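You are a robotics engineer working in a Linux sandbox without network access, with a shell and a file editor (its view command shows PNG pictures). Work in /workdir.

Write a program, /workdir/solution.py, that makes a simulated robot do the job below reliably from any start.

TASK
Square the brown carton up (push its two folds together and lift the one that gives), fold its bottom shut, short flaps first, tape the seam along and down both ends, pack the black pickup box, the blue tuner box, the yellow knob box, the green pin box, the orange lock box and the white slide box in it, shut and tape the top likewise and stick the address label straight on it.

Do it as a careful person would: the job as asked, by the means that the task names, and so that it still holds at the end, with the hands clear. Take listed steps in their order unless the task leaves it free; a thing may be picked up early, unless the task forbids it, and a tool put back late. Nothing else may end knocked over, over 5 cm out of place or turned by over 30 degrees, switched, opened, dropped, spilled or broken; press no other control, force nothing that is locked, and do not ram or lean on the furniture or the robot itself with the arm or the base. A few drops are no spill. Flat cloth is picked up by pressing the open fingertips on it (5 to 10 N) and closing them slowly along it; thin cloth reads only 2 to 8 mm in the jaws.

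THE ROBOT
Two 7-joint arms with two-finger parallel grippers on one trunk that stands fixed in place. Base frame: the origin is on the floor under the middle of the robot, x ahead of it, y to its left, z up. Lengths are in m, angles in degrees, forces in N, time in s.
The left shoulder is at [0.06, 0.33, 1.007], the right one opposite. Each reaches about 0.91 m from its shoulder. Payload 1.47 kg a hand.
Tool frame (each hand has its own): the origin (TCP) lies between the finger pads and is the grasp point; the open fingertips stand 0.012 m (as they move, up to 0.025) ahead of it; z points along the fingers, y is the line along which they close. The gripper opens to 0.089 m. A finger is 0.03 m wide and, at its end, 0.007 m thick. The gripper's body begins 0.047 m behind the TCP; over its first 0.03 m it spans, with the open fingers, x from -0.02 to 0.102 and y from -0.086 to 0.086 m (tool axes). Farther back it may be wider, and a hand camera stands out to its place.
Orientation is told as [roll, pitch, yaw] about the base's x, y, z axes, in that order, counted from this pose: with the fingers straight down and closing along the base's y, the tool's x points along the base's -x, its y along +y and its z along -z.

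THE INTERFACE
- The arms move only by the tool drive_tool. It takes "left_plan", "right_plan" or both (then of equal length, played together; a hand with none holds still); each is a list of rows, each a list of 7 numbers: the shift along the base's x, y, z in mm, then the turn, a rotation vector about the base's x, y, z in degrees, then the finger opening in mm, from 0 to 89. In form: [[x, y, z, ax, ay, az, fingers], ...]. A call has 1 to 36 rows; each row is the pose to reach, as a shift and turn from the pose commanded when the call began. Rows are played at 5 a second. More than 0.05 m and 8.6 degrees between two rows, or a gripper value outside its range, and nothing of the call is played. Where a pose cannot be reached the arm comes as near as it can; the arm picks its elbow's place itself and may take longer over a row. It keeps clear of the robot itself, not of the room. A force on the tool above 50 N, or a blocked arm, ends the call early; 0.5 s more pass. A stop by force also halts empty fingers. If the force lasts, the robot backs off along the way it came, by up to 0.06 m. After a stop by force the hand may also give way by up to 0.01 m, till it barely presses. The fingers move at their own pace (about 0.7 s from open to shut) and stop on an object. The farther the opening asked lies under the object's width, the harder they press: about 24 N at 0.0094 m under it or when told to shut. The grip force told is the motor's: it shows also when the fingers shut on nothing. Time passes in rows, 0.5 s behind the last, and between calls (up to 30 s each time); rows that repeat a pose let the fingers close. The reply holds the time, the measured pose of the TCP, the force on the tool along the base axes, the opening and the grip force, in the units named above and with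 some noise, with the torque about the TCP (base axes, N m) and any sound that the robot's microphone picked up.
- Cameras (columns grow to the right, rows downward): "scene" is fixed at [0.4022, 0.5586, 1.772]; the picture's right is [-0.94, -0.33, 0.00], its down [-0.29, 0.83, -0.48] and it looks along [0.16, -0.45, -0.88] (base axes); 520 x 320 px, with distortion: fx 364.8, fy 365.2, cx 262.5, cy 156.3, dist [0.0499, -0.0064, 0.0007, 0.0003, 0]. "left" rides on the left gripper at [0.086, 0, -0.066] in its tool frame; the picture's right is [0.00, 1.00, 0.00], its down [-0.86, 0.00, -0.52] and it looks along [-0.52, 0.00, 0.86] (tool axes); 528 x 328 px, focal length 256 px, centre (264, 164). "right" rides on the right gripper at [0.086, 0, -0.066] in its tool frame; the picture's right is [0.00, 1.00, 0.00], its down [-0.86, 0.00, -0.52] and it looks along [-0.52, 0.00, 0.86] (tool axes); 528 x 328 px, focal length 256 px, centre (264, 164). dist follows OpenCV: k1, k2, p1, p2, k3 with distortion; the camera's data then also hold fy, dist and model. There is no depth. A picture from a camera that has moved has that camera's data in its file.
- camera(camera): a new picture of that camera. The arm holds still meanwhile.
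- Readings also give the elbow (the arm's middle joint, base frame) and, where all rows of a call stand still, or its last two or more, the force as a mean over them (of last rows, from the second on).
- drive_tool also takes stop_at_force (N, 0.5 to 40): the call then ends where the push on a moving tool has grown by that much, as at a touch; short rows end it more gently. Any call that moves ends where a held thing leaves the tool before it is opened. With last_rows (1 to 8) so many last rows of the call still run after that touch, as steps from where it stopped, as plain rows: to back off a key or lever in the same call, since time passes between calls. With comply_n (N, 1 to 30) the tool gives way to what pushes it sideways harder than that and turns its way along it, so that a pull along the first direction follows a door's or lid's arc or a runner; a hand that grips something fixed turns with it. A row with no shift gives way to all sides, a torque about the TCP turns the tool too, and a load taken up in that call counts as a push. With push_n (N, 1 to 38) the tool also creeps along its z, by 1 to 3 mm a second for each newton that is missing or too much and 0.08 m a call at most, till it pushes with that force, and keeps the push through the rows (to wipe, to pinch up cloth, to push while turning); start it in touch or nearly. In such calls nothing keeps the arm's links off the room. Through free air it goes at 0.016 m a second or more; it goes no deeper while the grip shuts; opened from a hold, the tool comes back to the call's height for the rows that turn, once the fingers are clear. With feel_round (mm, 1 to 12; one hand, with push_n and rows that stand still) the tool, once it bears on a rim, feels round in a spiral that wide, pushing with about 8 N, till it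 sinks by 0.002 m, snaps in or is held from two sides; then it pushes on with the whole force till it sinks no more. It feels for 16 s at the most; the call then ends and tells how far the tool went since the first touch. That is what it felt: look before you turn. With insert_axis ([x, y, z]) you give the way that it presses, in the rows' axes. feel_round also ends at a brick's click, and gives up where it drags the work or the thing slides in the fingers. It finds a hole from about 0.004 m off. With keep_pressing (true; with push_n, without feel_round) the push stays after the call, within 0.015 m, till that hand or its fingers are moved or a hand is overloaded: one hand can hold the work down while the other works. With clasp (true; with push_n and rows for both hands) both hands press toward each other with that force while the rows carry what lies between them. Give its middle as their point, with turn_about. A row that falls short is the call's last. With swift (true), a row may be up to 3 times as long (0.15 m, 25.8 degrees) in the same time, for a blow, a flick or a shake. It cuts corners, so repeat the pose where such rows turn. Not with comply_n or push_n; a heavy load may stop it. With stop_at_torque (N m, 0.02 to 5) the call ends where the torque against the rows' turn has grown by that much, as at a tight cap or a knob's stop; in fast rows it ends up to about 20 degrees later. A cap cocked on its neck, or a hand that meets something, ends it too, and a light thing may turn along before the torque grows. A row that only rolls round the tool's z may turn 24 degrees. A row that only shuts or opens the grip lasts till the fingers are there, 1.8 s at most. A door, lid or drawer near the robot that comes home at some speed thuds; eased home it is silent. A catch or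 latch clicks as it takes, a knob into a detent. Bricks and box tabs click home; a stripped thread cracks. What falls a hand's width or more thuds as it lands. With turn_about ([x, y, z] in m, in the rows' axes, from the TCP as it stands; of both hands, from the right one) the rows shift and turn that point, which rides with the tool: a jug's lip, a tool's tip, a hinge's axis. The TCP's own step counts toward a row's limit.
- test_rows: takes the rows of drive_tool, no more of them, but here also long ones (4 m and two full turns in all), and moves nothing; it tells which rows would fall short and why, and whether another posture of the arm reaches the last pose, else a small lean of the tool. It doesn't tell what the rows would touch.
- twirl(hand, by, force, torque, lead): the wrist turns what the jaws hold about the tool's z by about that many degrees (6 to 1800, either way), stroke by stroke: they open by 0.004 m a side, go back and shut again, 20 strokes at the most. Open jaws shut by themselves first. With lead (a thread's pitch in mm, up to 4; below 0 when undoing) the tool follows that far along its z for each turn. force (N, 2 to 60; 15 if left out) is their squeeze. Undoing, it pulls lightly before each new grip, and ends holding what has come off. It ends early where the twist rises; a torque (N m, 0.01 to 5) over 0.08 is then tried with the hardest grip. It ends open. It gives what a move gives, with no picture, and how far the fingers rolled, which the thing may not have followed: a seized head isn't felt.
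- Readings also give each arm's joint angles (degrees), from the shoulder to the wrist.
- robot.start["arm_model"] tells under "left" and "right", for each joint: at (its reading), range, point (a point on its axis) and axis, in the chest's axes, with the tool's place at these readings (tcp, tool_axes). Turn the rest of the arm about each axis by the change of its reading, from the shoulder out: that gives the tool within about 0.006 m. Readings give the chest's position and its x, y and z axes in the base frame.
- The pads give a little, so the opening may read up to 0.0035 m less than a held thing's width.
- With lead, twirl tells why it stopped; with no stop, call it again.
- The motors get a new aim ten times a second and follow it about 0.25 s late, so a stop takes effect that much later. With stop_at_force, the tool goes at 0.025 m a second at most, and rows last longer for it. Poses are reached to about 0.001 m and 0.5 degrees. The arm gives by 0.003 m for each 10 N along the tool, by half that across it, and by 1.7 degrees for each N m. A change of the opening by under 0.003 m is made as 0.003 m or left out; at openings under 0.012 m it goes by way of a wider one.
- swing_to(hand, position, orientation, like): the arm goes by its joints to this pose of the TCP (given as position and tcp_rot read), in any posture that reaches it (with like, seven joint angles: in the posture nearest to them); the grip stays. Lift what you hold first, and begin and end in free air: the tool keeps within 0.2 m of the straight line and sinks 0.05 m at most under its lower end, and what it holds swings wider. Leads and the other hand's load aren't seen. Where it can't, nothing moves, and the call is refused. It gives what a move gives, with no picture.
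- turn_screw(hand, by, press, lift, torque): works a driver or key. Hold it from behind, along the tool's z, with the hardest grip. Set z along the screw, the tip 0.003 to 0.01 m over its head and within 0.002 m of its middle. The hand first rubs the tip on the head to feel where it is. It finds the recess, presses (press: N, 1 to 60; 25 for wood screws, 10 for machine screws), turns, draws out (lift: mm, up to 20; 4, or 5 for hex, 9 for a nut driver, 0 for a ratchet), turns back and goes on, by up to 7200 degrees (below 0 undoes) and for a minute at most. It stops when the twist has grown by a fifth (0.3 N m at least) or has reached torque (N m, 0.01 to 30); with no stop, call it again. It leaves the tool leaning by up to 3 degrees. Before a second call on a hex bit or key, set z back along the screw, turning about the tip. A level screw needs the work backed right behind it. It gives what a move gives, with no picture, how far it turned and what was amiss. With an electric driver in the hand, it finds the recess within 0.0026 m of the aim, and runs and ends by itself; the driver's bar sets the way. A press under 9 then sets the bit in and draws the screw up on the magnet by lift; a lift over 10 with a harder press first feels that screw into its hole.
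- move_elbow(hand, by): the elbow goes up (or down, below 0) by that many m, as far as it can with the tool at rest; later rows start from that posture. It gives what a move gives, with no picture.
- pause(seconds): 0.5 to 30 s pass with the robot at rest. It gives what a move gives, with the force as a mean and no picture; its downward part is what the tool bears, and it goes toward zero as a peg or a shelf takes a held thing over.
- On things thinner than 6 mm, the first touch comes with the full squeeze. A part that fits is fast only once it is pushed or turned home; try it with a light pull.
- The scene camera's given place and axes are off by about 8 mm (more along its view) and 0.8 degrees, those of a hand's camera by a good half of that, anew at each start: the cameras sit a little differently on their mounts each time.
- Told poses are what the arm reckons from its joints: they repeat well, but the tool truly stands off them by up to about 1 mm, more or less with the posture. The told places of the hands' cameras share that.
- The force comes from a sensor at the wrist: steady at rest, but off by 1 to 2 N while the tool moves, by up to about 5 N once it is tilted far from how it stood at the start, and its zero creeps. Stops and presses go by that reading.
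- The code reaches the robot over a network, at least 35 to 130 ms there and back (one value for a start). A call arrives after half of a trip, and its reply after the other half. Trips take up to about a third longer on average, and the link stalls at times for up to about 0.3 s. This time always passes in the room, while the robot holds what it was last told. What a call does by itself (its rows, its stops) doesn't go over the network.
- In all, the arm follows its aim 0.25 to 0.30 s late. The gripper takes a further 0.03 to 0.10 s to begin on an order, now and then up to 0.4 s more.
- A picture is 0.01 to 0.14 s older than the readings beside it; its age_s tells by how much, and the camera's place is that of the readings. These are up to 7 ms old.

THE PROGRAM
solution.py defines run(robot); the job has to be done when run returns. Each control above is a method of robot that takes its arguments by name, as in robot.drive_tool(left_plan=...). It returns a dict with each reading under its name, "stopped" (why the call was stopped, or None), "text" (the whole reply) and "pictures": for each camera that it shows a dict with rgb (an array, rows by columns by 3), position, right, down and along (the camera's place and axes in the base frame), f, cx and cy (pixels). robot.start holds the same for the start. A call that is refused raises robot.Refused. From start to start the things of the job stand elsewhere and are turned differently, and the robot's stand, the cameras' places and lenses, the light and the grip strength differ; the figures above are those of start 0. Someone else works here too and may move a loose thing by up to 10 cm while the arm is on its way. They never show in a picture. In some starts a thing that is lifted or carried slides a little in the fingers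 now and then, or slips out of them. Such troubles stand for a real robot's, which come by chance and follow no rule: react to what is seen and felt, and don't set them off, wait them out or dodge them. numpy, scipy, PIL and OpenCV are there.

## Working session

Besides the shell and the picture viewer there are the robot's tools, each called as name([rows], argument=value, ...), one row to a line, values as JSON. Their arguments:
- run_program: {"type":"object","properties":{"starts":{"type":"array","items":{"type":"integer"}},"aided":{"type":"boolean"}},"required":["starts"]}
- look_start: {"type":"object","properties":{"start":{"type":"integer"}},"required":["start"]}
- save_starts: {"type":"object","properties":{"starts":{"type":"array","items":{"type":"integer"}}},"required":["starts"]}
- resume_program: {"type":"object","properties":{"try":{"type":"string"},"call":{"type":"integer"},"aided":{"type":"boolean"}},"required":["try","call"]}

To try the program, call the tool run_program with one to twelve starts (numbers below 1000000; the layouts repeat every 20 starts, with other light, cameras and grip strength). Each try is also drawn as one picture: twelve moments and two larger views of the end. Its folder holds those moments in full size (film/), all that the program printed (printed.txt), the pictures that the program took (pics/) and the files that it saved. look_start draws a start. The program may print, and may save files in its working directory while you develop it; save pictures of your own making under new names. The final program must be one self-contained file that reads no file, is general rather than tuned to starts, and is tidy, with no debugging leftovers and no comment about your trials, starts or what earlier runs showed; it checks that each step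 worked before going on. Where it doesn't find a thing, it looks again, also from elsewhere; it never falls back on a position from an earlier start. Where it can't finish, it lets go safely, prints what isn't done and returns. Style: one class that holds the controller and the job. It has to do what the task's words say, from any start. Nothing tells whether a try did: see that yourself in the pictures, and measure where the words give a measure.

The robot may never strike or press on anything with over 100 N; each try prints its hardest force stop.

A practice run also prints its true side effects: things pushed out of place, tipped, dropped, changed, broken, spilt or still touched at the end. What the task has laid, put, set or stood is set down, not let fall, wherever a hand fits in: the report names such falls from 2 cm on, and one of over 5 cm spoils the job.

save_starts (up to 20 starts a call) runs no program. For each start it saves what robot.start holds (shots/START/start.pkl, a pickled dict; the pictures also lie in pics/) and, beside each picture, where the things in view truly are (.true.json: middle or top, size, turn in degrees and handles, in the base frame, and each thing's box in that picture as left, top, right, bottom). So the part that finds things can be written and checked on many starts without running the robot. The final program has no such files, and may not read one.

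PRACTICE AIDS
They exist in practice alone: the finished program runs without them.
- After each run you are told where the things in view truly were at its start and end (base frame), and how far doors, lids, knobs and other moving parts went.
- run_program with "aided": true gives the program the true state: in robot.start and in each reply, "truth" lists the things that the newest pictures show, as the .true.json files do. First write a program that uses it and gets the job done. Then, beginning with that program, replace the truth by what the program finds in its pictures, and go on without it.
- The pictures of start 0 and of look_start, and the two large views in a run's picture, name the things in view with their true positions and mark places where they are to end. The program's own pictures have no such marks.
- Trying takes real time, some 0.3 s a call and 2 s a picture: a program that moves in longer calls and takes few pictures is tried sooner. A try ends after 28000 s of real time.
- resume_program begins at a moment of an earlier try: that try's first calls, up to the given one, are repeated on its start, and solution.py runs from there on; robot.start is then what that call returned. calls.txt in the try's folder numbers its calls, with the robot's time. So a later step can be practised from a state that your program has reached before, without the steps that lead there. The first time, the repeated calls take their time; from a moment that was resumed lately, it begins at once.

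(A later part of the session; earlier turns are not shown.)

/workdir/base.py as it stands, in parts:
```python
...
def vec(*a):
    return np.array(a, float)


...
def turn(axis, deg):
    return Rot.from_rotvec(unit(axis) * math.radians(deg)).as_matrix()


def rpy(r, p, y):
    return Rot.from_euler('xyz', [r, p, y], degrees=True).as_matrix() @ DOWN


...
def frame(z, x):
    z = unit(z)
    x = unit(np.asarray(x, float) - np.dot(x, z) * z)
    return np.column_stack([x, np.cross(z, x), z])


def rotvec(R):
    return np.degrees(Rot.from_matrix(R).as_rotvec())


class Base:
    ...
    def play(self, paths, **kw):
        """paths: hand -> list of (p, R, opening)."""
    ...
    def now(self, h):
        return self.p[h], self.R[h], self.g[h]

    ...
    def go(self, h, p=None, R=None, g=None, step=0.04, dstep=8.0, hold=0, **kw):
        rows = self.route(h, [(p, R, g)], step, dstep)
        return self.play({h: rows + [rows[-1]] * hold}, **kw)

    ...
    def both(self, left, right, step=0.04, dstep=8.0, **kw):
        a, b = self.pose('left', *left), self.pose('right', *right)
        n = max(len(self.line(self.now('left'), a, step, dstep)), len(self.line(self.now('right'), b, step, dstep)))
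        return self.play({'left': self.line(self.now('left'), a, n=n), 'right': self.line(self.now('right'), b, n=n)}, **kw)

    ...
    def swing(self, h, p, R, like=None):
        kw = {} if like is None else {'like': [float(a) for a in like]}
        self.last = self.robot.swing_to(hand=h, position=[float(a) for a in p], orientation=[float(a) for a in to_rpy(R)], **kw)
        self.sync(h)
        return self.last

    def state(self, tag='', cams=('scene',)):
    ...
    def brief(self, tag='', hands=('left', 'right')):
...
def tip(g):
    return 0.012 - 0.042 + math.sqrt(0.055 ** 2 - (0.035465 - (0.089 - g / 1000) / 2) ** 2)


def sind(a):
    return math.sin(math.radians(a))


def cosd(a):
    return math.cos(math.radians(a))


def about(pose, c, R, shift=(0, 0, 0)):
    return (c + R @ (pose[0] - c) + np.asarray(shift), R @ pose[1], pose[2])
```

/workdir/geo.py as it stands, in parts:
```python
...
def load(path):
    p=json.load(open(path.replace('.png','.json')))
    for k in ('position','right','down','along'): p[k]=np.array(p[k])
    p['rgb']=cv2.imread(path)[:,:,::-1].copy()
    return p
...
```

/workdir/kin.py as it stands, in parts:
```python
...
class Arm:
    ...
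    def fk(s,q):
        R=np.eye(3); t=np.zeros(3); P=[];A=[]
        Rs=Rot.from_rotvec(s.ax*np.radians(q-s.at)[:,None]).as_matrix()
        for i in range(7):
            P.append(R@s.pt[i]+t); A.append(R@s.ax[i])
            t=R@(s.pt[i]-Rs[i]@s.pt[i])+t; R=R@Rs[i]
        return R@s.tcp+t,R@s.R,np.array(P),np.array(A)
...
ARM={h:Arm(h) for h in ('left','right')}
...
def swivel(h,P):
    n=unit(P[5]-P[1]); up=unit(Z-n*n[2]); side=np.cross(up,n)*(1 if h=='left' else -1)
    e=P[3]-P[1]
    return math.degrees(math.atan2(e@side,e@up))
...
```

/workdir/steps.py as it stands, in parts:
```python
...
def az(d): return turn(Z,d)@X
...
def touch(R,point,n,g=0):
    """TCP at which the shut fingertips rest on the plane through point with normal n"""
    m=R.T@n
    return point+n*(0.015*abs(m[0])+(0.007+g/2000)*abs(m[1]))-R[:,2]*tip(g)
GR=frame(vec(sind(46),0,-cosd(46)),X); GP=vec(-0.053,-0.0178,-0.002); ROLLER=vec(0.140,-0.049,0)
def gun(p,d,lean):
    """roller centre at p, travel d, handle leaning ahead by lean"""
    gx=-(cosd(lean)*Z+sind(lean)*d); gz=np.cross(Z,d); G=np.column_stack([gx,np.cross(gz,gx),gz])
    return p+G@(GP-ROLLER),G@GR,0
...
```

```bash
cd /workdir; cat > aik.py <<'EOF'
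"""analytic IK + capsule model for offline studies"""
import numpy as np
from base import *
SH={'left':vec(0.06,0.33,1.007),'right':vec(0.06,-0.33,1.007)}
LO=np.array([-175,-116,-175,-3,-175,-95,-175.]); HI=np.array([175,118,175,181,175,178,175.])
def Ry(t): c,s=np.cos(t),np.sin(t); o=np.zeros_like(t); return np.stack([np.stack([c,o,s],-1),np.stack([o,o+1,o],-1),np.stack([-s,o,c],-1)],-2)
def Rz(t): c,s=np.cos(t),np.sin(t); o=np.zeros_like(t); return np.stack([np.stack([c,-s,o],-1),np.stack([s,c,o],-1),np.stack([o,o,o+1],-1)],-2)
UA=vec(0.0525,0,0.293); FA=vec(-0.0775,0,0.3425); TA=vec(-0.076,0,0.247)
la,lf=np.linalg.norm(UA),np.linalg.norm(FA); Q0=math.atan2(UA[0],UA[2])-math.atan2(FA[0],FA[2])
nrm=lambda v: v/np.linalg.norm(v,axis=-1,keepdims=True)
def family(h,p,R,step=5):
    """all postures: q (n,7), elbow, wrist, swivel, reach margin, joint margin"""
    sg=1 if h=='right' else -1; S=SH[h]
    th=np.radians(np.arange(-170,171,step)).repeat(2); br=np.tile([1,-1],len(th)//2)
    R6=R@np.diag([-1,-1,1.])@Rz(-th); W=p-R6@TA; r=np.linalg.norm(W-S,axis=1); n=(W-S)/r[:,None]
    c=(r*r-la*la-lf*lf)/(2*la*lf); ok=abs(c)<1; q4=Q0+np.arccos(np.clip(c,-1,1))
    R4=Ry(q4); v=nrm(UA+R4@FA); f=R4[:,:,2]; cg=(v*f).sum(1)
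    y=R6[:,:,1]; ny=(n*y).sum(1); e1=nrm(n-ny[:,None]*y); e2=np.cross(y,e1); k=cg/np.sqrt(np.maximum(1-ny*ny,1e-9)); ok&=abs(k)<1; k=np.clip(k,-1,1)
    F=k[:,None]*e1+(br*np.sqrt(1-k*k))[:,None]*e2
    def fr(a,b): c=nrm(np.cross(a,b)+1e-12); return np.stack([a,c,np.cross(a,c)],-1)
    R3=fr(n,F)@fr(v,f).transpose(0,2,1)
    M=(R3@R4).transpose(0,2,1)@R6; q5=-np.arctan2(-M[:,0,1],M[:,1,1]); q6=np.arctan2(-M[:,2,0],M[:,2,2])
    q2=np.arccos(np.clip(R3[:,2,2],-1,1)); q1=np.arctan2(R3[:,1,2],R3[:,0,2]); q3=np.arctan2(R3[:,2,1],-R3[:,2,0])
    wrap=lambda a:(a+np.pi)%(2*np.pi)-np.pi
    Qa=np.degrees(np.stack([sg*q1,q2,sg*q3,q4,q5,q6,sg*th],1)); Qb=np.degrees(np.stack([sg*wrap(q1+np.pi),-q2,sg*wrap(q3+np.pi),q4,q5,q6,sg*th],1))
    Q=np.where((abs(Qa[:,0])+abs(Qa[:,2])<abs(Qb[:,0])+abs(Qb[:,2]))[:,None],Qa,Qb)
    jm=np.minimum(Q-LO,HI-Q).min(1); E=S+R3@UA
    up=nrm(Z-n*n[:,2:]); side=np.cross(up,n)*-sg; sw=np.degrees(np.arctan2(((E-S)*side).sum(1),((E-S)*up).sum(1)))
    ok&=jm>0
    return dict(q=Q[ok],E=E[ok],W=W[ok],sw=sw[ok],rm=(la+lf-r)[ok],jm=jm[ok])
def seg(a,b,r,n=6): return [(*(a+(b-a)*t),r) for t in np.linspace(0,1,n)]
def hand(p,R,g=0):
    w=g/2000
    L=[(0,0,0.014,0.012+w*0),(0,w,0.0,0.015),(0,-w,0,0.015),(0,w+.02,-.035,.026),(0,-w-.02,-.035,.026),(0,.026,-.07,.028),(0,-.026,-.07,.028),(0,0,-.11,.042),(-.035,0,-.1,.024),(0,0,-.16,.042),(0,0,-.21,.045),(0,0,-.25,.05),(.092,0,-.083,.025),(.06,0,-.13,.015),(.08,0,-.115,.015)]
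    return np.array([(*(p+R@vec(*l[:3])),l[3]) for l in L])
def arm(h,E,W): return np.array(seg(SH[h],E,.06)+seg(E,W,.055,7))
def gunballs(p,R):
    from steps import GR,GP
    G=R@GR.T; o=p-G@GP
    L=[(x,-.019,0,.018) for x in np.linspace(-.13,-.02,5)]+[(.038+.026*cosd(t),.007+.026*sind(t),0,.032) for t in range(0,360,60)]+[(.1,-.03,0,.03),(.13,-.042,0.012,.018),(.13,-.042,-0.012,.018)]
    return np.array([(*(o+G@vec(*l[:3])),l[3]) for l in L])
def gap(A,B): return (np.linalg.norm(A[:,None,:3]-B[None,:,:3],axis=2)-A[:,None,3]-B[None,:,3]).min()
def best(h,p,R,sw=25,lo=-10,hi=100):
    F=family(h,p,R); m=(F['sw']>lo)&(F['sw']<hi)&(F['jm']>4)
    if not m.any(): return None
    c=((F['sw']-sw)/30)**2+4*np.clip(1-F['jm']/35,0,None)**2+np.clip(1-F['rm']/0.03,0,None)**2*4+abs(F['q'][:,4])/200+np.where(m,0,1e9)
    i=c.argmin(); return {k:v[i] for k,v in F.items()}
LAY=[(.72,.039),(.77,-.061),(.72,-.011),(.77,.039),(.62,-.111),(.82,-.061),(.82,-.011),(.62,-.061),(.77,-.011),(.82,-.061),(.67,-.061),(.77,-.161),(.77,-.161),(.67,-.111),(.62,-.111),(.72,-.111),(.67,-.011),(.67,-.111),(.72,-.061),(.62,-.011)]
EOF
python - <<'EOF'
from aik import *
from kin import ARM
import time
np.set_printoptions(precision=3,suppress=True,linewidth=150)
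for h,p,R in (('right',vec(0.57,-0.4749,1.2369),rpy(0.1,-44.1,34.7)),('left',vec(0.4083,-0.2457,1.042),rpy(0,30,125))):
    t=time.time(); B=best(h,p,R); print(B,time.time()-t); pp,RR,_,_=ARM[h].fk(B['q']); print(pp-p,rotvec(RR@R.T))
from steps import gun,az,touch
def ev(L,C,ua,top):
    u=az(ua); a=np.cross(Z,u); d=-u; C=vec(*C,top); E=C+u*.109; F=C-u*.109
    ang=math.degrees(math.atan2(C[1]-.33,C[0]-.06))
    res=[]
    RH=frame(sind(35)*u-cosd(35)*Z,u); hold=(touch(RH,C-u*.06,Z,40),RH,40)
    ph=[]
    for gp in (gun(E+u*.012-Z*.055,d,5),gun(E+Z*.012,d,15),gun(E+d*.06+Z*.012,d,15)): ph.append((hold,gp))
    # pin: best of several
    bestpin=None
    for s in (-.07,0,.05):
      for tu,ta in ((.3,.3),(.6,.3),(1,.3),(.3,.7),(.7,.7),(1.1,.7),(0,.8),(-.3,.8)):
        RP=frame(tu*u-Z-ta*a,u); pin=(touch(RP,C+a*.062+u*s,Z),RP,0)
        sc=score([(pin,gp) for gp in (gun(E+d*.06+Z*.012,d,15),gun(C+Z*.012,d,30),gun(F+Z*.012,d,52),gun(F+d*.012-Z*.055,d,52))])
        if bestpin is None or sc[0]>bestpin[0][0]: bestpin=(sc,s,tu,ta)
    return score(ph),bestpin
cache={}
def sol(h,P):
    k=(h,*np.round(P[0],4),*np.round(P[1].ravel(),3))
    if k not in cache: cache[k]=best(h,P[0],P[1])
    return cache[k]
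def score(ph):
    out=(9,'')
    for i,(l,r) in enumerate(ph):
        A,B=sol('left',l),sol('right',r)
        if A is None: return (-1,'L%d'%i)
        if B is None: return (-.9,'R%d'%i)
        g=gap(np.vstack([hand(*l),arm('left',A['E'],A['W'])])[3:],np.vstack([hand(*r),arm('right',B['E'],B['W']),gunballs(*r[:2])]))
        out=min(out,(g,'g%d'%i),(A['rm']*2,'lr%d'%i),(B['rm']*2,'rr%d'%i),(B['jm']/500,'rj%d'%i))
    return out
for L in ((.62,-.111),(.62,-.011),(.72,.039),(.77,.039),(.82,-.011),(.82,-.061),(.77,-.161)):
    print(L)
    for ua in (-80,-65,-50,-35,-20,-5):
        ex=.109*cosd(ua)+.073*abs(sind(ua)); ey=.109*abs(sind(ua))+.073*cosd(ua)
        o='  u%4d'%ua
        for C in ((L[0]-.31+ex,L[1]-ey),(L[0]-.045-ex,L[1]-ey)):
            s1,bp=ev(L,C,ua,1.0135); o+=f"  C=({C[0]:.2f},{C[1]:.2f}) hold {s1[0]*1000:5.0f}{s1[1]:4s} pin {bp[0][0]*1000:5.0f}{bp[0][1]:4s} {bp[1:]}"
        print(o)
EOF
```

```text
{'q': array([ 55.01 , -21.761, -68.856,  93.663, -14.627,  66.175, 125.   ]), 'E': array([ 0.048, -0.433,  1.286]), 'W': array([ 0.368, -0.54 ,  1.384]), 'sw': np.float64(29.474655240866507), 'rm': np.float64(0.11889485575062286), 'jm': np.float64(49.999999999999986)} 0.0009486675262451172
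[-0.02  -0.091 -0.034] [-28.313   7.034  -2.173]
{'q': array([ 15.369,  26.225,  53.788,  92.59 , -34.761,  44.423,  25.   ]), 'E': array([0.2  , 0.247, 1.256]), 'W': array([ 0.33 , -0.077,  1.221]), 'sw': np.float64(22.91695958421972), 'rm': np.float64(0.11543012871896596), 'jm': np.float64(88.40999285460738)} 0.0005705356597900391
[0. 0. 0.] [0.003 0.002 0.014]
(0.62, -0.111)
  u -80  C=(0.40,-0.23) hold    42g2   pin    19g2   (-0.07, 0.7, 0.7)  C=(0.48,-0.23) hold    42g2   pin     9g2   (-0.07, 1.1, 0.7)
  u -65  C=(0.42,-0.24) hold    42g2   pin    35g2   (-0.07, 0.3, 0.7)  C=(0.46,-0.24) hold    42g2   pin    35g2   (-0.07, 0.3, 0.7)
  u -50  C=(0.44,-0.24) hold    42g2   pin    47g2   (-0.07, 0, 0.8)  C=(0.45,-0.24) hold    42g2   pin    47g2   (-0.07, 0, 0.8)
  u -35  C=(0.44,-0.23) hold    42g2   pin    43rj3  (-0.07, 0, 0.8)  C=(0.44,-0.23) hold    42g2   pin    43rj3  (-0.07, 0, 0.8)
  u -20  C=(0.44,-0.22) hold    42g2   pin    26rj3  (-0.07, 0.3, 0.7)  C=(0.45,-0.22) hold    42g2   pin    24rj3  (-0.07, 0.3, 0.7)
  u  -5  C=(0.42,-0.19) hold    42g2   pin    43rj3  (-0.07, 0, 0.8)  C=(0.46,-0.19) hold    42g2   pin    47g2   (-0.07, 0, 0.8)
(0.62, -0.011)
  u -80  C=(0.40,-0.13) hold    42g2   pin     6g2   (-0.07, 1.1, 0.7)  C=(0.48,-0.13) hold    42g2   pin    -7g2   (-0.07, 1.1, 0.7)
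  u -65  C=(0.42,-0.14) hold    42g2   pin    39g2   (-0.07, 0, 0.8)  C=(0.46,-0.14) hold    42g2   pin    35g2   (-0.07, 0.3, 0.7)
  u -50  C=(0.44,-0.14) hold    42g2   pin    47g2   (-0.07, 0, 0.8)  C=(0.45,-0.14) hold    42g2   pin    47g2   (-0.07, 0, 0.8)
  u -35  C=(0.44,-0.13) hold    42g2   pin    47g2   (-0.07, 0, 0.8)  C=(0.44,-0.13) hold    42g2   pin    47g2   (-0.07, 0, 0.8)
  u -20  C=(0.44,-0.12) hold    42g2   pin    40rj2  (-0.07, 0, 0.8)  C=(0.45,-0.12) hold    42g2   pin    40rj2  (-0.07, 0, 0.8)
  u  -5  C=(0.42,-0.09) hold    42g2   pin    47g2   (-0.07, 0, 0.8)  C=(0.46,-0.09) hold    42g2   pin    45rj3  (-0.07, 0, 0.8)
(0.72, 0.039)
  u -80  C=(0.50,-0.08) hold    42g2   pin   -37g3   (-0.07, 1.1, 0.7)  C=(0.58,-0.08) hold    42g2   pin   -56g3   (-0.07, 1.1, 0.7)
  u -65  C=(0.52,-0.09) hold    42g2   pin    19g2   (-0.07, 0.7, 0.7)  C=(0.56,-0.09) hold    42g2   pin    13g2   (-0.07, 1.1, 0.7)
  u -50  C=(0.54,-0.09) hold    42g2   pin    47g2   (-0.07, 0, 0.8)  C=(0.55,-0.09) hold    42g2   pin    35g2   (-0.07, 0.3, 0.7)
  u -35  C=(0.54,-0.08) hold    42g2   pin    47g2   (-0.07, 0, 0.8)  C=(0.54,-0.08) hold    42g2   pin    47g2   (-0.07, 0, 0.8)
  u -20  C=(0.54,-0.07) hold    42g2   pin    47g2   (-0.07, 0, 0.8)  C=(0.55,-0.07) hold    42g2   pin    47g2   (-0.07, 0, 0.8)
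  u  -5  C=(0.52,-0.04) hold    42g2   pin    47g2   (-0.07, 0, 0.8)  C=(0.56,-0.04) hold    42g2   pin    47g2   (-0.07, 0, 0.8)
(0.77, 0.039)
  u -80  C=(0.55,-0.08) hold    42g2   pin   -46g3   (-0.07, 1.1, 0.7)  C=(0.63,-0.08) hold    42g2   pin  -900R2   (-0.07, 1, 0.3)
  u -65  C=(0.57,-0.09) hold    42g2   pin    12g2   (-0.07, 1.1, 0.7)  C=(0.61,-0.09) hold    30rj1  pin     9g2   (-0.07, 1.1, 0.7)
  u -50  C=(0.59,-0.09) hold    42g2   pin    35g2   (-0.07, 0.3, 0.7)  C=(0.60,-0.09) hold    42g2   pin    35g2   (-0.07, 0.3, 0.7)
  u -35  C=(0.59,-0.08) hold    42g2   pin    47g2   (-0.07, 0, 0.8)  C=(0.59,-0.08) hold    42g2   pin    47g2   (-0.07, 0, 0.8)
  u -20  C=(0.59,-0.07) hold    42g2   pin    33rj3  (-0.07, 0.3, 0.7)  C=(0.60,-0.07) hold    42g2   pin    44rj3  (-0.07, 0, 0.8)
  u  -5  C=(0.57,-0.04) hold    34rr0  pin    47g2   (-0.07, 0, 0.8)  C=(0.61,-0.04) hold  -900R0   pin    47g2   (-0.07, 0, 0.8)
(0.82, -0.011)
  u -80  C=(0.60,-0.13) hold    42g2   pin   -38g3   (-0.07, 1.1, 0.7)  C=(0.68,-0.13) hold    40rj0  pin -1000L0   (-0.07, 0.3, 0.3)
  u -65  C=(0.62,-0.14) hold    30rj2  pin    18g2   (-0.07, 1.1, 0.7)  C=(0.66,-0.14) hold    20rj2  pin     8g3   (-0.07, 1.1, 0.7)
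  u -50  C=(0.64,-0.14) hold    42g2   pin    26g2   (-0.07, 0.7, 0.7)  C=(0.65,-0.14) hold    42g2   pin    26g2   (-0.07, 0.7, 0.7)
  u -35  C=(0.64,-0.13) hold    42g2   pin    35g2   (-0.07, 0.3, 0.7)  C=(0.64,-0.13) hold    42g2   pin    35g2   (-0.07, 0.3, 0.7)
  u -20  C=(0.64,-0.12) hold    29rr0  pin    47g2   (-0.07, 0, 0.8)  C=(0.65,-0.12) hold    11rr0  pin    47g2   (-0.07, 0, 0.8)
  u  -5  C=(0.62,-0.09) hold  -900R0   pin    47g2   (-0.07, 0, 0.8)  C=(0.66,-0.09) hold  -900R0   pin    47g2   (-0.07, 0, 0.8)
(0.82, -0.061)
  u -80  C=(0.60,-0.18) hold    42g2   pin   -37g2   (-0.07, 1, 0.3)  C=(0.68,-0.18) hold    30rj0  pin -1000L0   (-0.07, 0.3, 0.3)
  u -65  C=(0.62,-0.19) hold    40rj2  pin    18g2   (-0.07, 1.1, 0.7)  C=(0.66,-0.19) hold    40rj2  pin    13g3   (-0.07, 1.1, 0.7)
  u -50  C=(0.64,-0.19) hold    42g2   pin    26g2   (-0.07, 0.7, 0.7)  C=(0.65,-0.19) hold    42g2   pin    26g2   (-0.07, 0.7, 0.7)
  u -35  C=(0.64,-0.18) hold    42g2   pin    35g2   (-0.07, 0.3, 0.7)  C=(0.64,-0.18) hold    42g2   pin    35g2   (-0.07, 0.3, 0.7)
  u -20  C=(0.64,-0.17) hold    27rr0  pin    47g2   (-0.07, 0, 0.8)  C=(0.65,-0.17) hold     9rr0  pin    47g2   (-0.07, 0, 0.8)
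  u  -5  C=(0.62,-0.14) hold  -900R0   pin    44rj2  (-0.07, 0, 0.8)  C=(0.66,-0.14) hold  -900R0   pin    47g2   (-0.07, 0, 0.8)
(0.77, -0.161)
  u -80  C=(0.55,-0.28) hold    42g2   pin   -24g2   (-0.07, 1, 0.3)  C=(0.63,-0.28) hold    29lr0  pin -1000L0   (-0.07, 0.3, 0.3)
  u -65  C=(0.57,-0.29) hold    42g2   pin    18g2   (-0.07, 1.1, 0.7)  C=(0.61,-0.29) hold    42g2   pin    18g2   (-0.07, 1.1, 0.7)
  u -50  C=(0.59,-0.29) hold    42g2   pin    26g2   (-0.07, 0.7, 0.7)  C=(0.60,-0.29) hold    42g2   pin    26g2   (-0.07, 0.7, 0.7)
  u -35  C=(0.59,-0.28) hold    42g2   pin    35g2   (-0.07, 0.3, 0.7)  C=(0.59,-0.28) hold    42g2   pin    35g2   (-0.07, 0.3, 0.7)
  u -20  C=(0.59,-0.27) hold    42g2   pin    46rj3  (-0.07, 0, 0.8)  C=(0.60,-0.27) hold    42g2   pin    47g2   (-0.07, 0, 0.8)
  u  -5  C=(0.57,-0.24) hold    29rr0  pin    47g2   (-0.07, 0, 0.8)  C=(0.61,-0.24) hold  -900R0   pin    47g2   (-0.07, 0, 0.8)
```

```bash
cd /workdir; python - <<'EOF'
import re
s=open('aik.py').read()
s=s.replace("q4,q5,q6,sg*th]","q4,-sg*q5,q6,sg*th]")
open('aik.py','w').write(s)
from aik import *
from kin import ARM
for h,p,R in (('right',vec(0.57,-0.4749,1.2369),rpy(0.1,-44.1,34.7)),('left',vec(0.4083,-0.2457,1.042),rpy(0,30,125))):
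    B=best(h,p,R); pp,RR,_,_=ARM[h].fk(B['q']); print(B['q'].round(),(pp-p).round(4),rotvec(RR@R.T).round(2))
EOF
tail -1 runs/040_start14/calls.txt
cat > solution.py <<'EOF'
import sys; sys.path.insert(0,'/workdir')
from steps import *
import aik
def sw(b,h,p,R,g=None,s=25):
    b.swing(h,p,R,like=aik.best(h,p,R,s)['q'])
    if g is not None: b.go(h,g=g,hold=2)
def run(robot):
    b=Base(robot); b.g['right']=0; b.g['left']=0
    G=turn(Z,-3); p=vec(0.508,-0.579,0.879)+G@GP; R=G@GR
    b.go('left',vec(0.35,0.1,1.2))
    b.go('right',vec(0.40,-0.55,1.25),step=0.03); b.go('right',p+Z*0.2,R,step=0.03,dstep=6); b.go('right',p+Z*0.02,step=0.02); b.go('right',p-Z*0.01,step=0.004,stop_at_force=5); b.brief('gun down',['right'])
    b.go('right',g=45,hold=3); b.go('right',b.p['right']-R[:,2]*0.06+Z*0.1)
    C=vec(0.451,-0.307,0.972); u=az(-53); a=np.cross(Z,u)
    def P(sg,om,gap,t=30,g=50):
        i=u*sg; w=-cosd(om)*Z+sind(om)*a; R=frame(cosd(t)*w+sind(t)*i,-i)
        return C-i*(0.109+gap)-R@vec(-0.015,0,tip(g)),R,g
    for h,sg in (('left',1),('right',-1)):
        q=P(sg,70,0.05); sw(b,h,q[0]+Z*0.08,q[1],50); print(h,b.last[h+'_joint angles'])
    b.both(P(1,70,0.05),P(-1,70,0.05)); b.both(P(1,70,0.005),P(-1,70,0.005),step=0.02); b.brief('near')
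    b.both(P(1,70,-0.006),P(-1,70,-0.006),step=0.003); b.brief('clasp'); b.state('')
    P0={h:b.now(h) for h in ('left','right')}
    ax=u if (turn(u,90)@Z)@a>0 else -u
    def rows(ts,f): return {h:[about(P0[h],C,*f(t)) for t in ts] for h in P0}
    b.play(rows([.25,.5,.75,1],lambda t:(np.eye(3),Z*0.04*t))); b.brief('lift'); b.state('')
    b.play(rows(np.linspace(0,1,16)[1:],lambda t:(turn(ax,90*t),Z*(0.04+0.0*t)))); b.brief('turned'); T=b.state('')
    for n in T:
        if 'wall' in n: print(n,T[n]['centre'])
    b.play(rows(np.linspace(0,1,10)[1:],lambda t:(turn(ax,90),Z*(0.04-0.089*t)))); b.brief('down'); T=b.state('')
    b.both((b.p['left']-u*0.03,),(b.p['right']+u*0.03,),step=0.01); T=b.state('',('left','right','scene'))
    for n in T:
        if 'carton' in n: print(n,T[n].get('centre'))
EOF
```

```text
[ 55. -22. -69.  94.  15.  66. 125.] [ 0.     -0.0002  0.0001] [-0. -0. -0.]
[ 15.  26.  54.  93. -35.  44.  25.] [0.0001 0.0002 0.0001] [0.   0.   0.01]
202 313.2 s camera
```

resume_program(try="runs/040_start14", call=202, aided=true)

```text
start 14: the program crashed; ended at 341 s after 10 calls; force stops 0; side effects: none; picture: runs/042_start14/film.png
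truly, at the start (base frame, m): brown carton middle [0.464, -0.237, 0.852], turned -79.0 degrees; black pickup box middle [0.36, -0.028, 0.866], turned -79.0 degrees; brown carton inside top [0.425, -0.244, 0.923], turned -79.0 degrees; blue tuner box middle [0.362, 0.112, 0.865], turned -70.0 degrees; yellow knob box middle [0.375, 0.217, 0.863], turned 93.0 degrees; green pin box middle [0.451, 0.009, 0.861], turned 152.0 degrees; orange lock box middle [0.543, 0.042, 0.863], turned -96.0 degrees; white slide box middle [0.478, 0.148, 0.865], turned 162.0 degrees; address label middle [0.62, -0.111, 0.932], turned -90.0 degrees; brown carton left bottom flap middle [0.381, -0.217, 0.858], turned to 0.0 degrees (shut 90.0, open 0.0); brown carton front bottom flap middle [0.384, -0.252, 0.852], turned to 0.0 degrees (shut 90.0, open 0.0); brown carton left wall middle [0.457, -0.203, 0.858], turned to 2.0 degrees (shut 90.0, open 0.0); brown carton back bottom flap middle [0.41, -0.39, 0.861], turned to 0.0 degrees (shut 90.0, open 0.0); brown carton left top flap middle [0.533, -0.188, 0.858], turned to 0.0 degrees (shut 90.0, open 0.0); brown carton back wall middle [0.49, -0.375, 0.861], turned to 178.0 degrees (shut 90.0, open 0.0); brown carton right bottom flap middle [0.42, -0.423, 0.854], turned to -0.0 degrees (shut 90.0, open 0.0)
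truly, at the end (base frame, m): brown carton middle [0.392, -0.348, 0.966], turned -53.0 degrees; black pickup box middle [0.36, -0.028, 0.866], turned -79.0 degrees; brown carton inside top [0.449, -0.304, 1.006], turned -53.0 degrees; blue tuner box middle [0.362, 0.112, 0.865], turned -70.0 degrees; yellow knob box middle [0.375, 0.217, 0.863], turned 93.0 degrees; green pin box middle [0.451, 0.009, 0.861], turned 152.0 degrees; orange lock box middle [0.543, 0.042, 0.863], turned -96.0 degrees; white slide box middle [0.478, 0.148, 0.865], turned 162.0 degrees; address label middle [0.62, -0.111, 0.932], turned -90.0 degrees; brown carton left wall middle [0.386, -0.222, 0.966], turned to 87.3 degrees (shut 90.0, open 0.0); brown carton left bottom flap middle [0.407, -0.251, 1.007], turned to 91.5 degrees (shut 90.0, open 0.0); brown carton left top flap middle [0.386, -0.222, 0.889], turned to 0.0 degrees (shut 90.0, open 0.0); brown carton front bottom flap middle [0.42, -0.326, 1.012], turned to 90.2 degrees (shut 90.0, open 0.0); red tape gun middle [0.508, -0.581, 0.879], turned -4.0 degrees; brown carton back bottom flap middle [0.482, -0.288, 1.012], turned to 90.0 degrees (shut 90.0, open 0.0); brown carton back wall middle [0.51, -0.266, 0.966], turned to 92.7 degrees (shut 90.0, open 0.0)
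truly, parts that move: brown carton left bottom flap turns from 90 (shut) to 0 (open) degrees: 0 at the start, 0 to 91.5 on the way, 91.5 at the end; brown carton front bottom flap turns from 90 (shut) to 0 (open) degrees: 0 at the start, 0 to 90.4 on the way, 90.2 at the end; brown carton left wall turns from 90 (shut) to 0 (open) degrees: 2 at the start, 2 to 87.3 on the way, 87.3 at the end; brown carton back bottom flap turns from 90 (shut) to 0 (open) degrees: 0 at the start, 0 to 90.3 on the way, 90 at the end; brown carton left top flap turns from 90 (shut) to 0 (open) degrees: 0 at the start, 0 to 0 on the way, 0 at the end; brown carton back wall turns from 90 (shut) to 0 (open) degrees: 178 at the start, 92.7 to 178 on the way, 92.7 at the end; brown carton right bottom flap turns from 90 (shut) to 0 (open) degrees: -0 at the start, -0 to 90.3 on the way, 89.9 at the end; brown carton right wall turns from 90 (shut) to 0 (open) degrees: 87.3 at the start, 87.3 to 87.3 on the way, 87.3 at the end
[gun down] t=329.3 r: p=[0.4543, -0.5938, 0.8783] F=[0.5, 0.6, -2.2] stopped in row 8 (right hand): the force on the tool changed by as much as was asked; the commanded pose now lies on the row's line, as far along as the tool got
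left [23.9, 40.5, 80.6, 107.3, -103.0, 113.8, -138.7]
Traceback (most recent call last):
  File "solution.py", line 18, in run
    q=P(sg,70,0.05); sw(b,h,q[0]+Z*0.08,q[1],50); print(h,b.last[h+'_joint angles'])
                     ~~^^^^^^^^^^^^^^^^^^^^^^^^^
  File "solution.py", line 5, in sw
    b.swing(h,p,R,like=aik.best(h,p,R,s)['q'])
    ~~~~~~~^^^^^^^^^^^^^^^^^^^^^^^^^^^^^^^^^^^
  File "/workdir/base.py", line 168, in swing
    self.last = self.robot.swing_to(hand=h, position=[float(a) for a in p], orientation=[float(a) for a in to_rpy(R)], **kw)
                ~~~~~~~~~~~~~~~~~~~^^^^^^^^^^^^^^^^^^^^^^^^^^^^^^^^^^^^^^^^^^^^^^^^^^^^^^^^^^^^^^^^^^^^^^^^^^^^^^^^^^^^^^^^^
Refused: it found no way there; nothing moved
```

```bash
cd /workdir; tail -11 runs/042_start14/calls.txt | tr '\n' ';'; python - <<'EOF'
from aik import *
from kin import ARM,swivel
import pickle
print({tuple(pickle.load(open(f'shots/{s}/start.pkl','rb'))['chest position']) for s in range(20)})
for s in range(0,20,3):
    S=pickle.load(open(f'shots/{s}/start.pkl','rb')); print(S['left_joint angles'],S['right_joint angles'],S['right_position'])
A=ARM['right']
def sim(q,ways,w=np.ones(7),n=100):
    q=np.array(q,float)
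    for p1,R1 in ways:
        p0,R0,_,_=A.fk(q); rv=Rot.from_matrix(R1@R0.T).as_rotvec()
        for t in np.linspace(0,1,n):
            p=p0+(p1-p0)*t; R=Rot.from_rotvec(rv*t).as_matrix()@R0
            pp,RR,P,AX=A.fk(q); e=np.r_[p-pp,Rot.from_matrix(R@RR.T).as_rotvec()]; J=np.vstack([np.cross(AX,pp-P).T,AX.T])
            q+=np.degrees(w*(J.T@np.linalg.solve((J*w)@J.T,e)))
    return q.round(1),round(swivel('right',A.fk(q)[2]),1)
q0=[22.6,-41,-55.1,135.4,-20.7,33.9,-19.9]; R0=A.fk(np.array(q0))[1]
print(swivel('right',A.fk(np.array(q0))[2]),sim(q0,[(vec(0.4612,-0.599,1.1986),R0),(vec(0.57,-0.4749,1.2369),rpy(0.1,-44.1,34.7))]),'true',[16.0,-6.4,-43.8,92.1,35.8,73.3,112.2],swivel('right',A.fk(np.array([16.0,-6.4,-43.8,92.1,35.8,73.3,112.2]))[2]))
q0=[46.7,-31.4,-94.4,151.7,-24.8,-2.7,-28.6]; q1=np.array([22.1,-42.4,-56.4,138.6,-23.1,31.4,-18.8])
print(swivel('right',A.fk(np.array(q0))[2]),sim(q0,[A.fk(q1)[:2]]),'true',q1,swivel('right',A.fk(q1)[2]))
q0=[22.1,-42.4,-56.4,138.6,-23.1,31.4,-18.8]; q1=np.array([38.7,-33.0,-85.1,151.1,-23.9,2.4,-27.5])
print(sim(q0,[A.fk(q1)[:2]]),'true',q1,swivel('right',A.fk(q1)[2]))
EOF
```

```text
201 313.1 s drive_tool;202 313.2 s camera;203 316.1 s drive_tool;204 318.9 s drive_tool;205 324.8 s drive_tool;206 327.2 s drive_tool;207 329.3 s drive_tool;208 331.2 s drive_tool;209 332.8 s drive_tool;210 338.9 s swing_to;211 340.5 s drive_tool;{(-0.0001, 0.0, 1.007), (0.0002, -0.0, 1.0071), (-0.0001, -0.0001, 1.007), (0.0, -0.0, 1.0069), (0.0, 0.0001, 1.0068), (0.0, 0.0001, 1.0072), (-0.0001, 0.0003, 1.007), (0.0001, -0.0003, 1.0071), (0.0, 0.0001, 1.0069), (0.0001, 0.0002, 1.0069), (0.0001, 0.0002, 1.0071), (0.0, 0.0001, 1.007), (-0.0002, -0.0, 1.007), (-0.0, -0.0001, 1.0071), (0.0002, -0.0001, 1.007)}
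[50.6, -26.7, -15.4, 104.8, -7.0, 101.0, -144.7] [49.6, -17.3, -11.8, 113.2, -3.5, 83.7, -141.2] [0.3779, -0.1034, 1.0947]
[52.4, -29.7, -17.3, 119.5, -8.4, 89.1, -142.6] [53.3, -16.6, -14.6, 106.9, -4.1, 89.2, -140.7] [0.3776, -0.1049, 1.1284]
[87.2, -30.7, -47.8, 107.3, -22.3, 94.1, -138.0] [70.6, -27.0, -27.5, 99.8, -12.5, 104.2, -137.5] [0.3504, -0.1736, 1.1999]
[50.6, -16.4, -12.9, 100.8, -3.6, 95.2, -142.1] [67.8, -32.6, -27.6, 119.9, -14.5, 89.6, -135.9] [0.3518, -0.1711, 1.1054]
[-78.1, -20.8, 40.8, 110.4, 13.4, 85.8, 139.7] [75.0, -49.7, -37.9, 119.9, -28.7, 101.4, -138.0] [0.361, -0.2893, 1.1164]
[51.8, -16.8, -13.4, 107.9, -3.8, 88.5, -141.0] [63.3, -42.0, -23.7, 118.6, -15.9, 100.5, -137.9] [0.3164, -0.2299, 1.1457]
[68.5, -25.7, -26.8, 106.4, -11.3, 96.7, -137.3] [70.5, -25.5, -27.8, 99.3, -11.9, 103.4, -137.6] [0.3549, -0.1658, 1.1972]
41.109022420395455 (array([ 19.3,  -6.8, -46.6,  92.2,  35.2,  72.9, 112.5]), 7.1) true [16.0, -6.4, -43.8, 92.1, 35.8, 73.3, 112.2] 6.417053468184975
31.321177700601673 (array([ 22. , -42.3, -56.3, 138.6, -22.8,  31.3, -19. ]), 41.9) true [ 22.1 -42.4 -56.4 138.6 -23.1  31.4 -18.8] 42.10412901505197
(array([ 38.8, -33.2, -85.4, 151. , -25.4,   2.5, -26.4]), 33.4) true [ 38.7 -33.  -85.1 151.1 -23.9   2.4 -27.5] 33.199018725521654
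```

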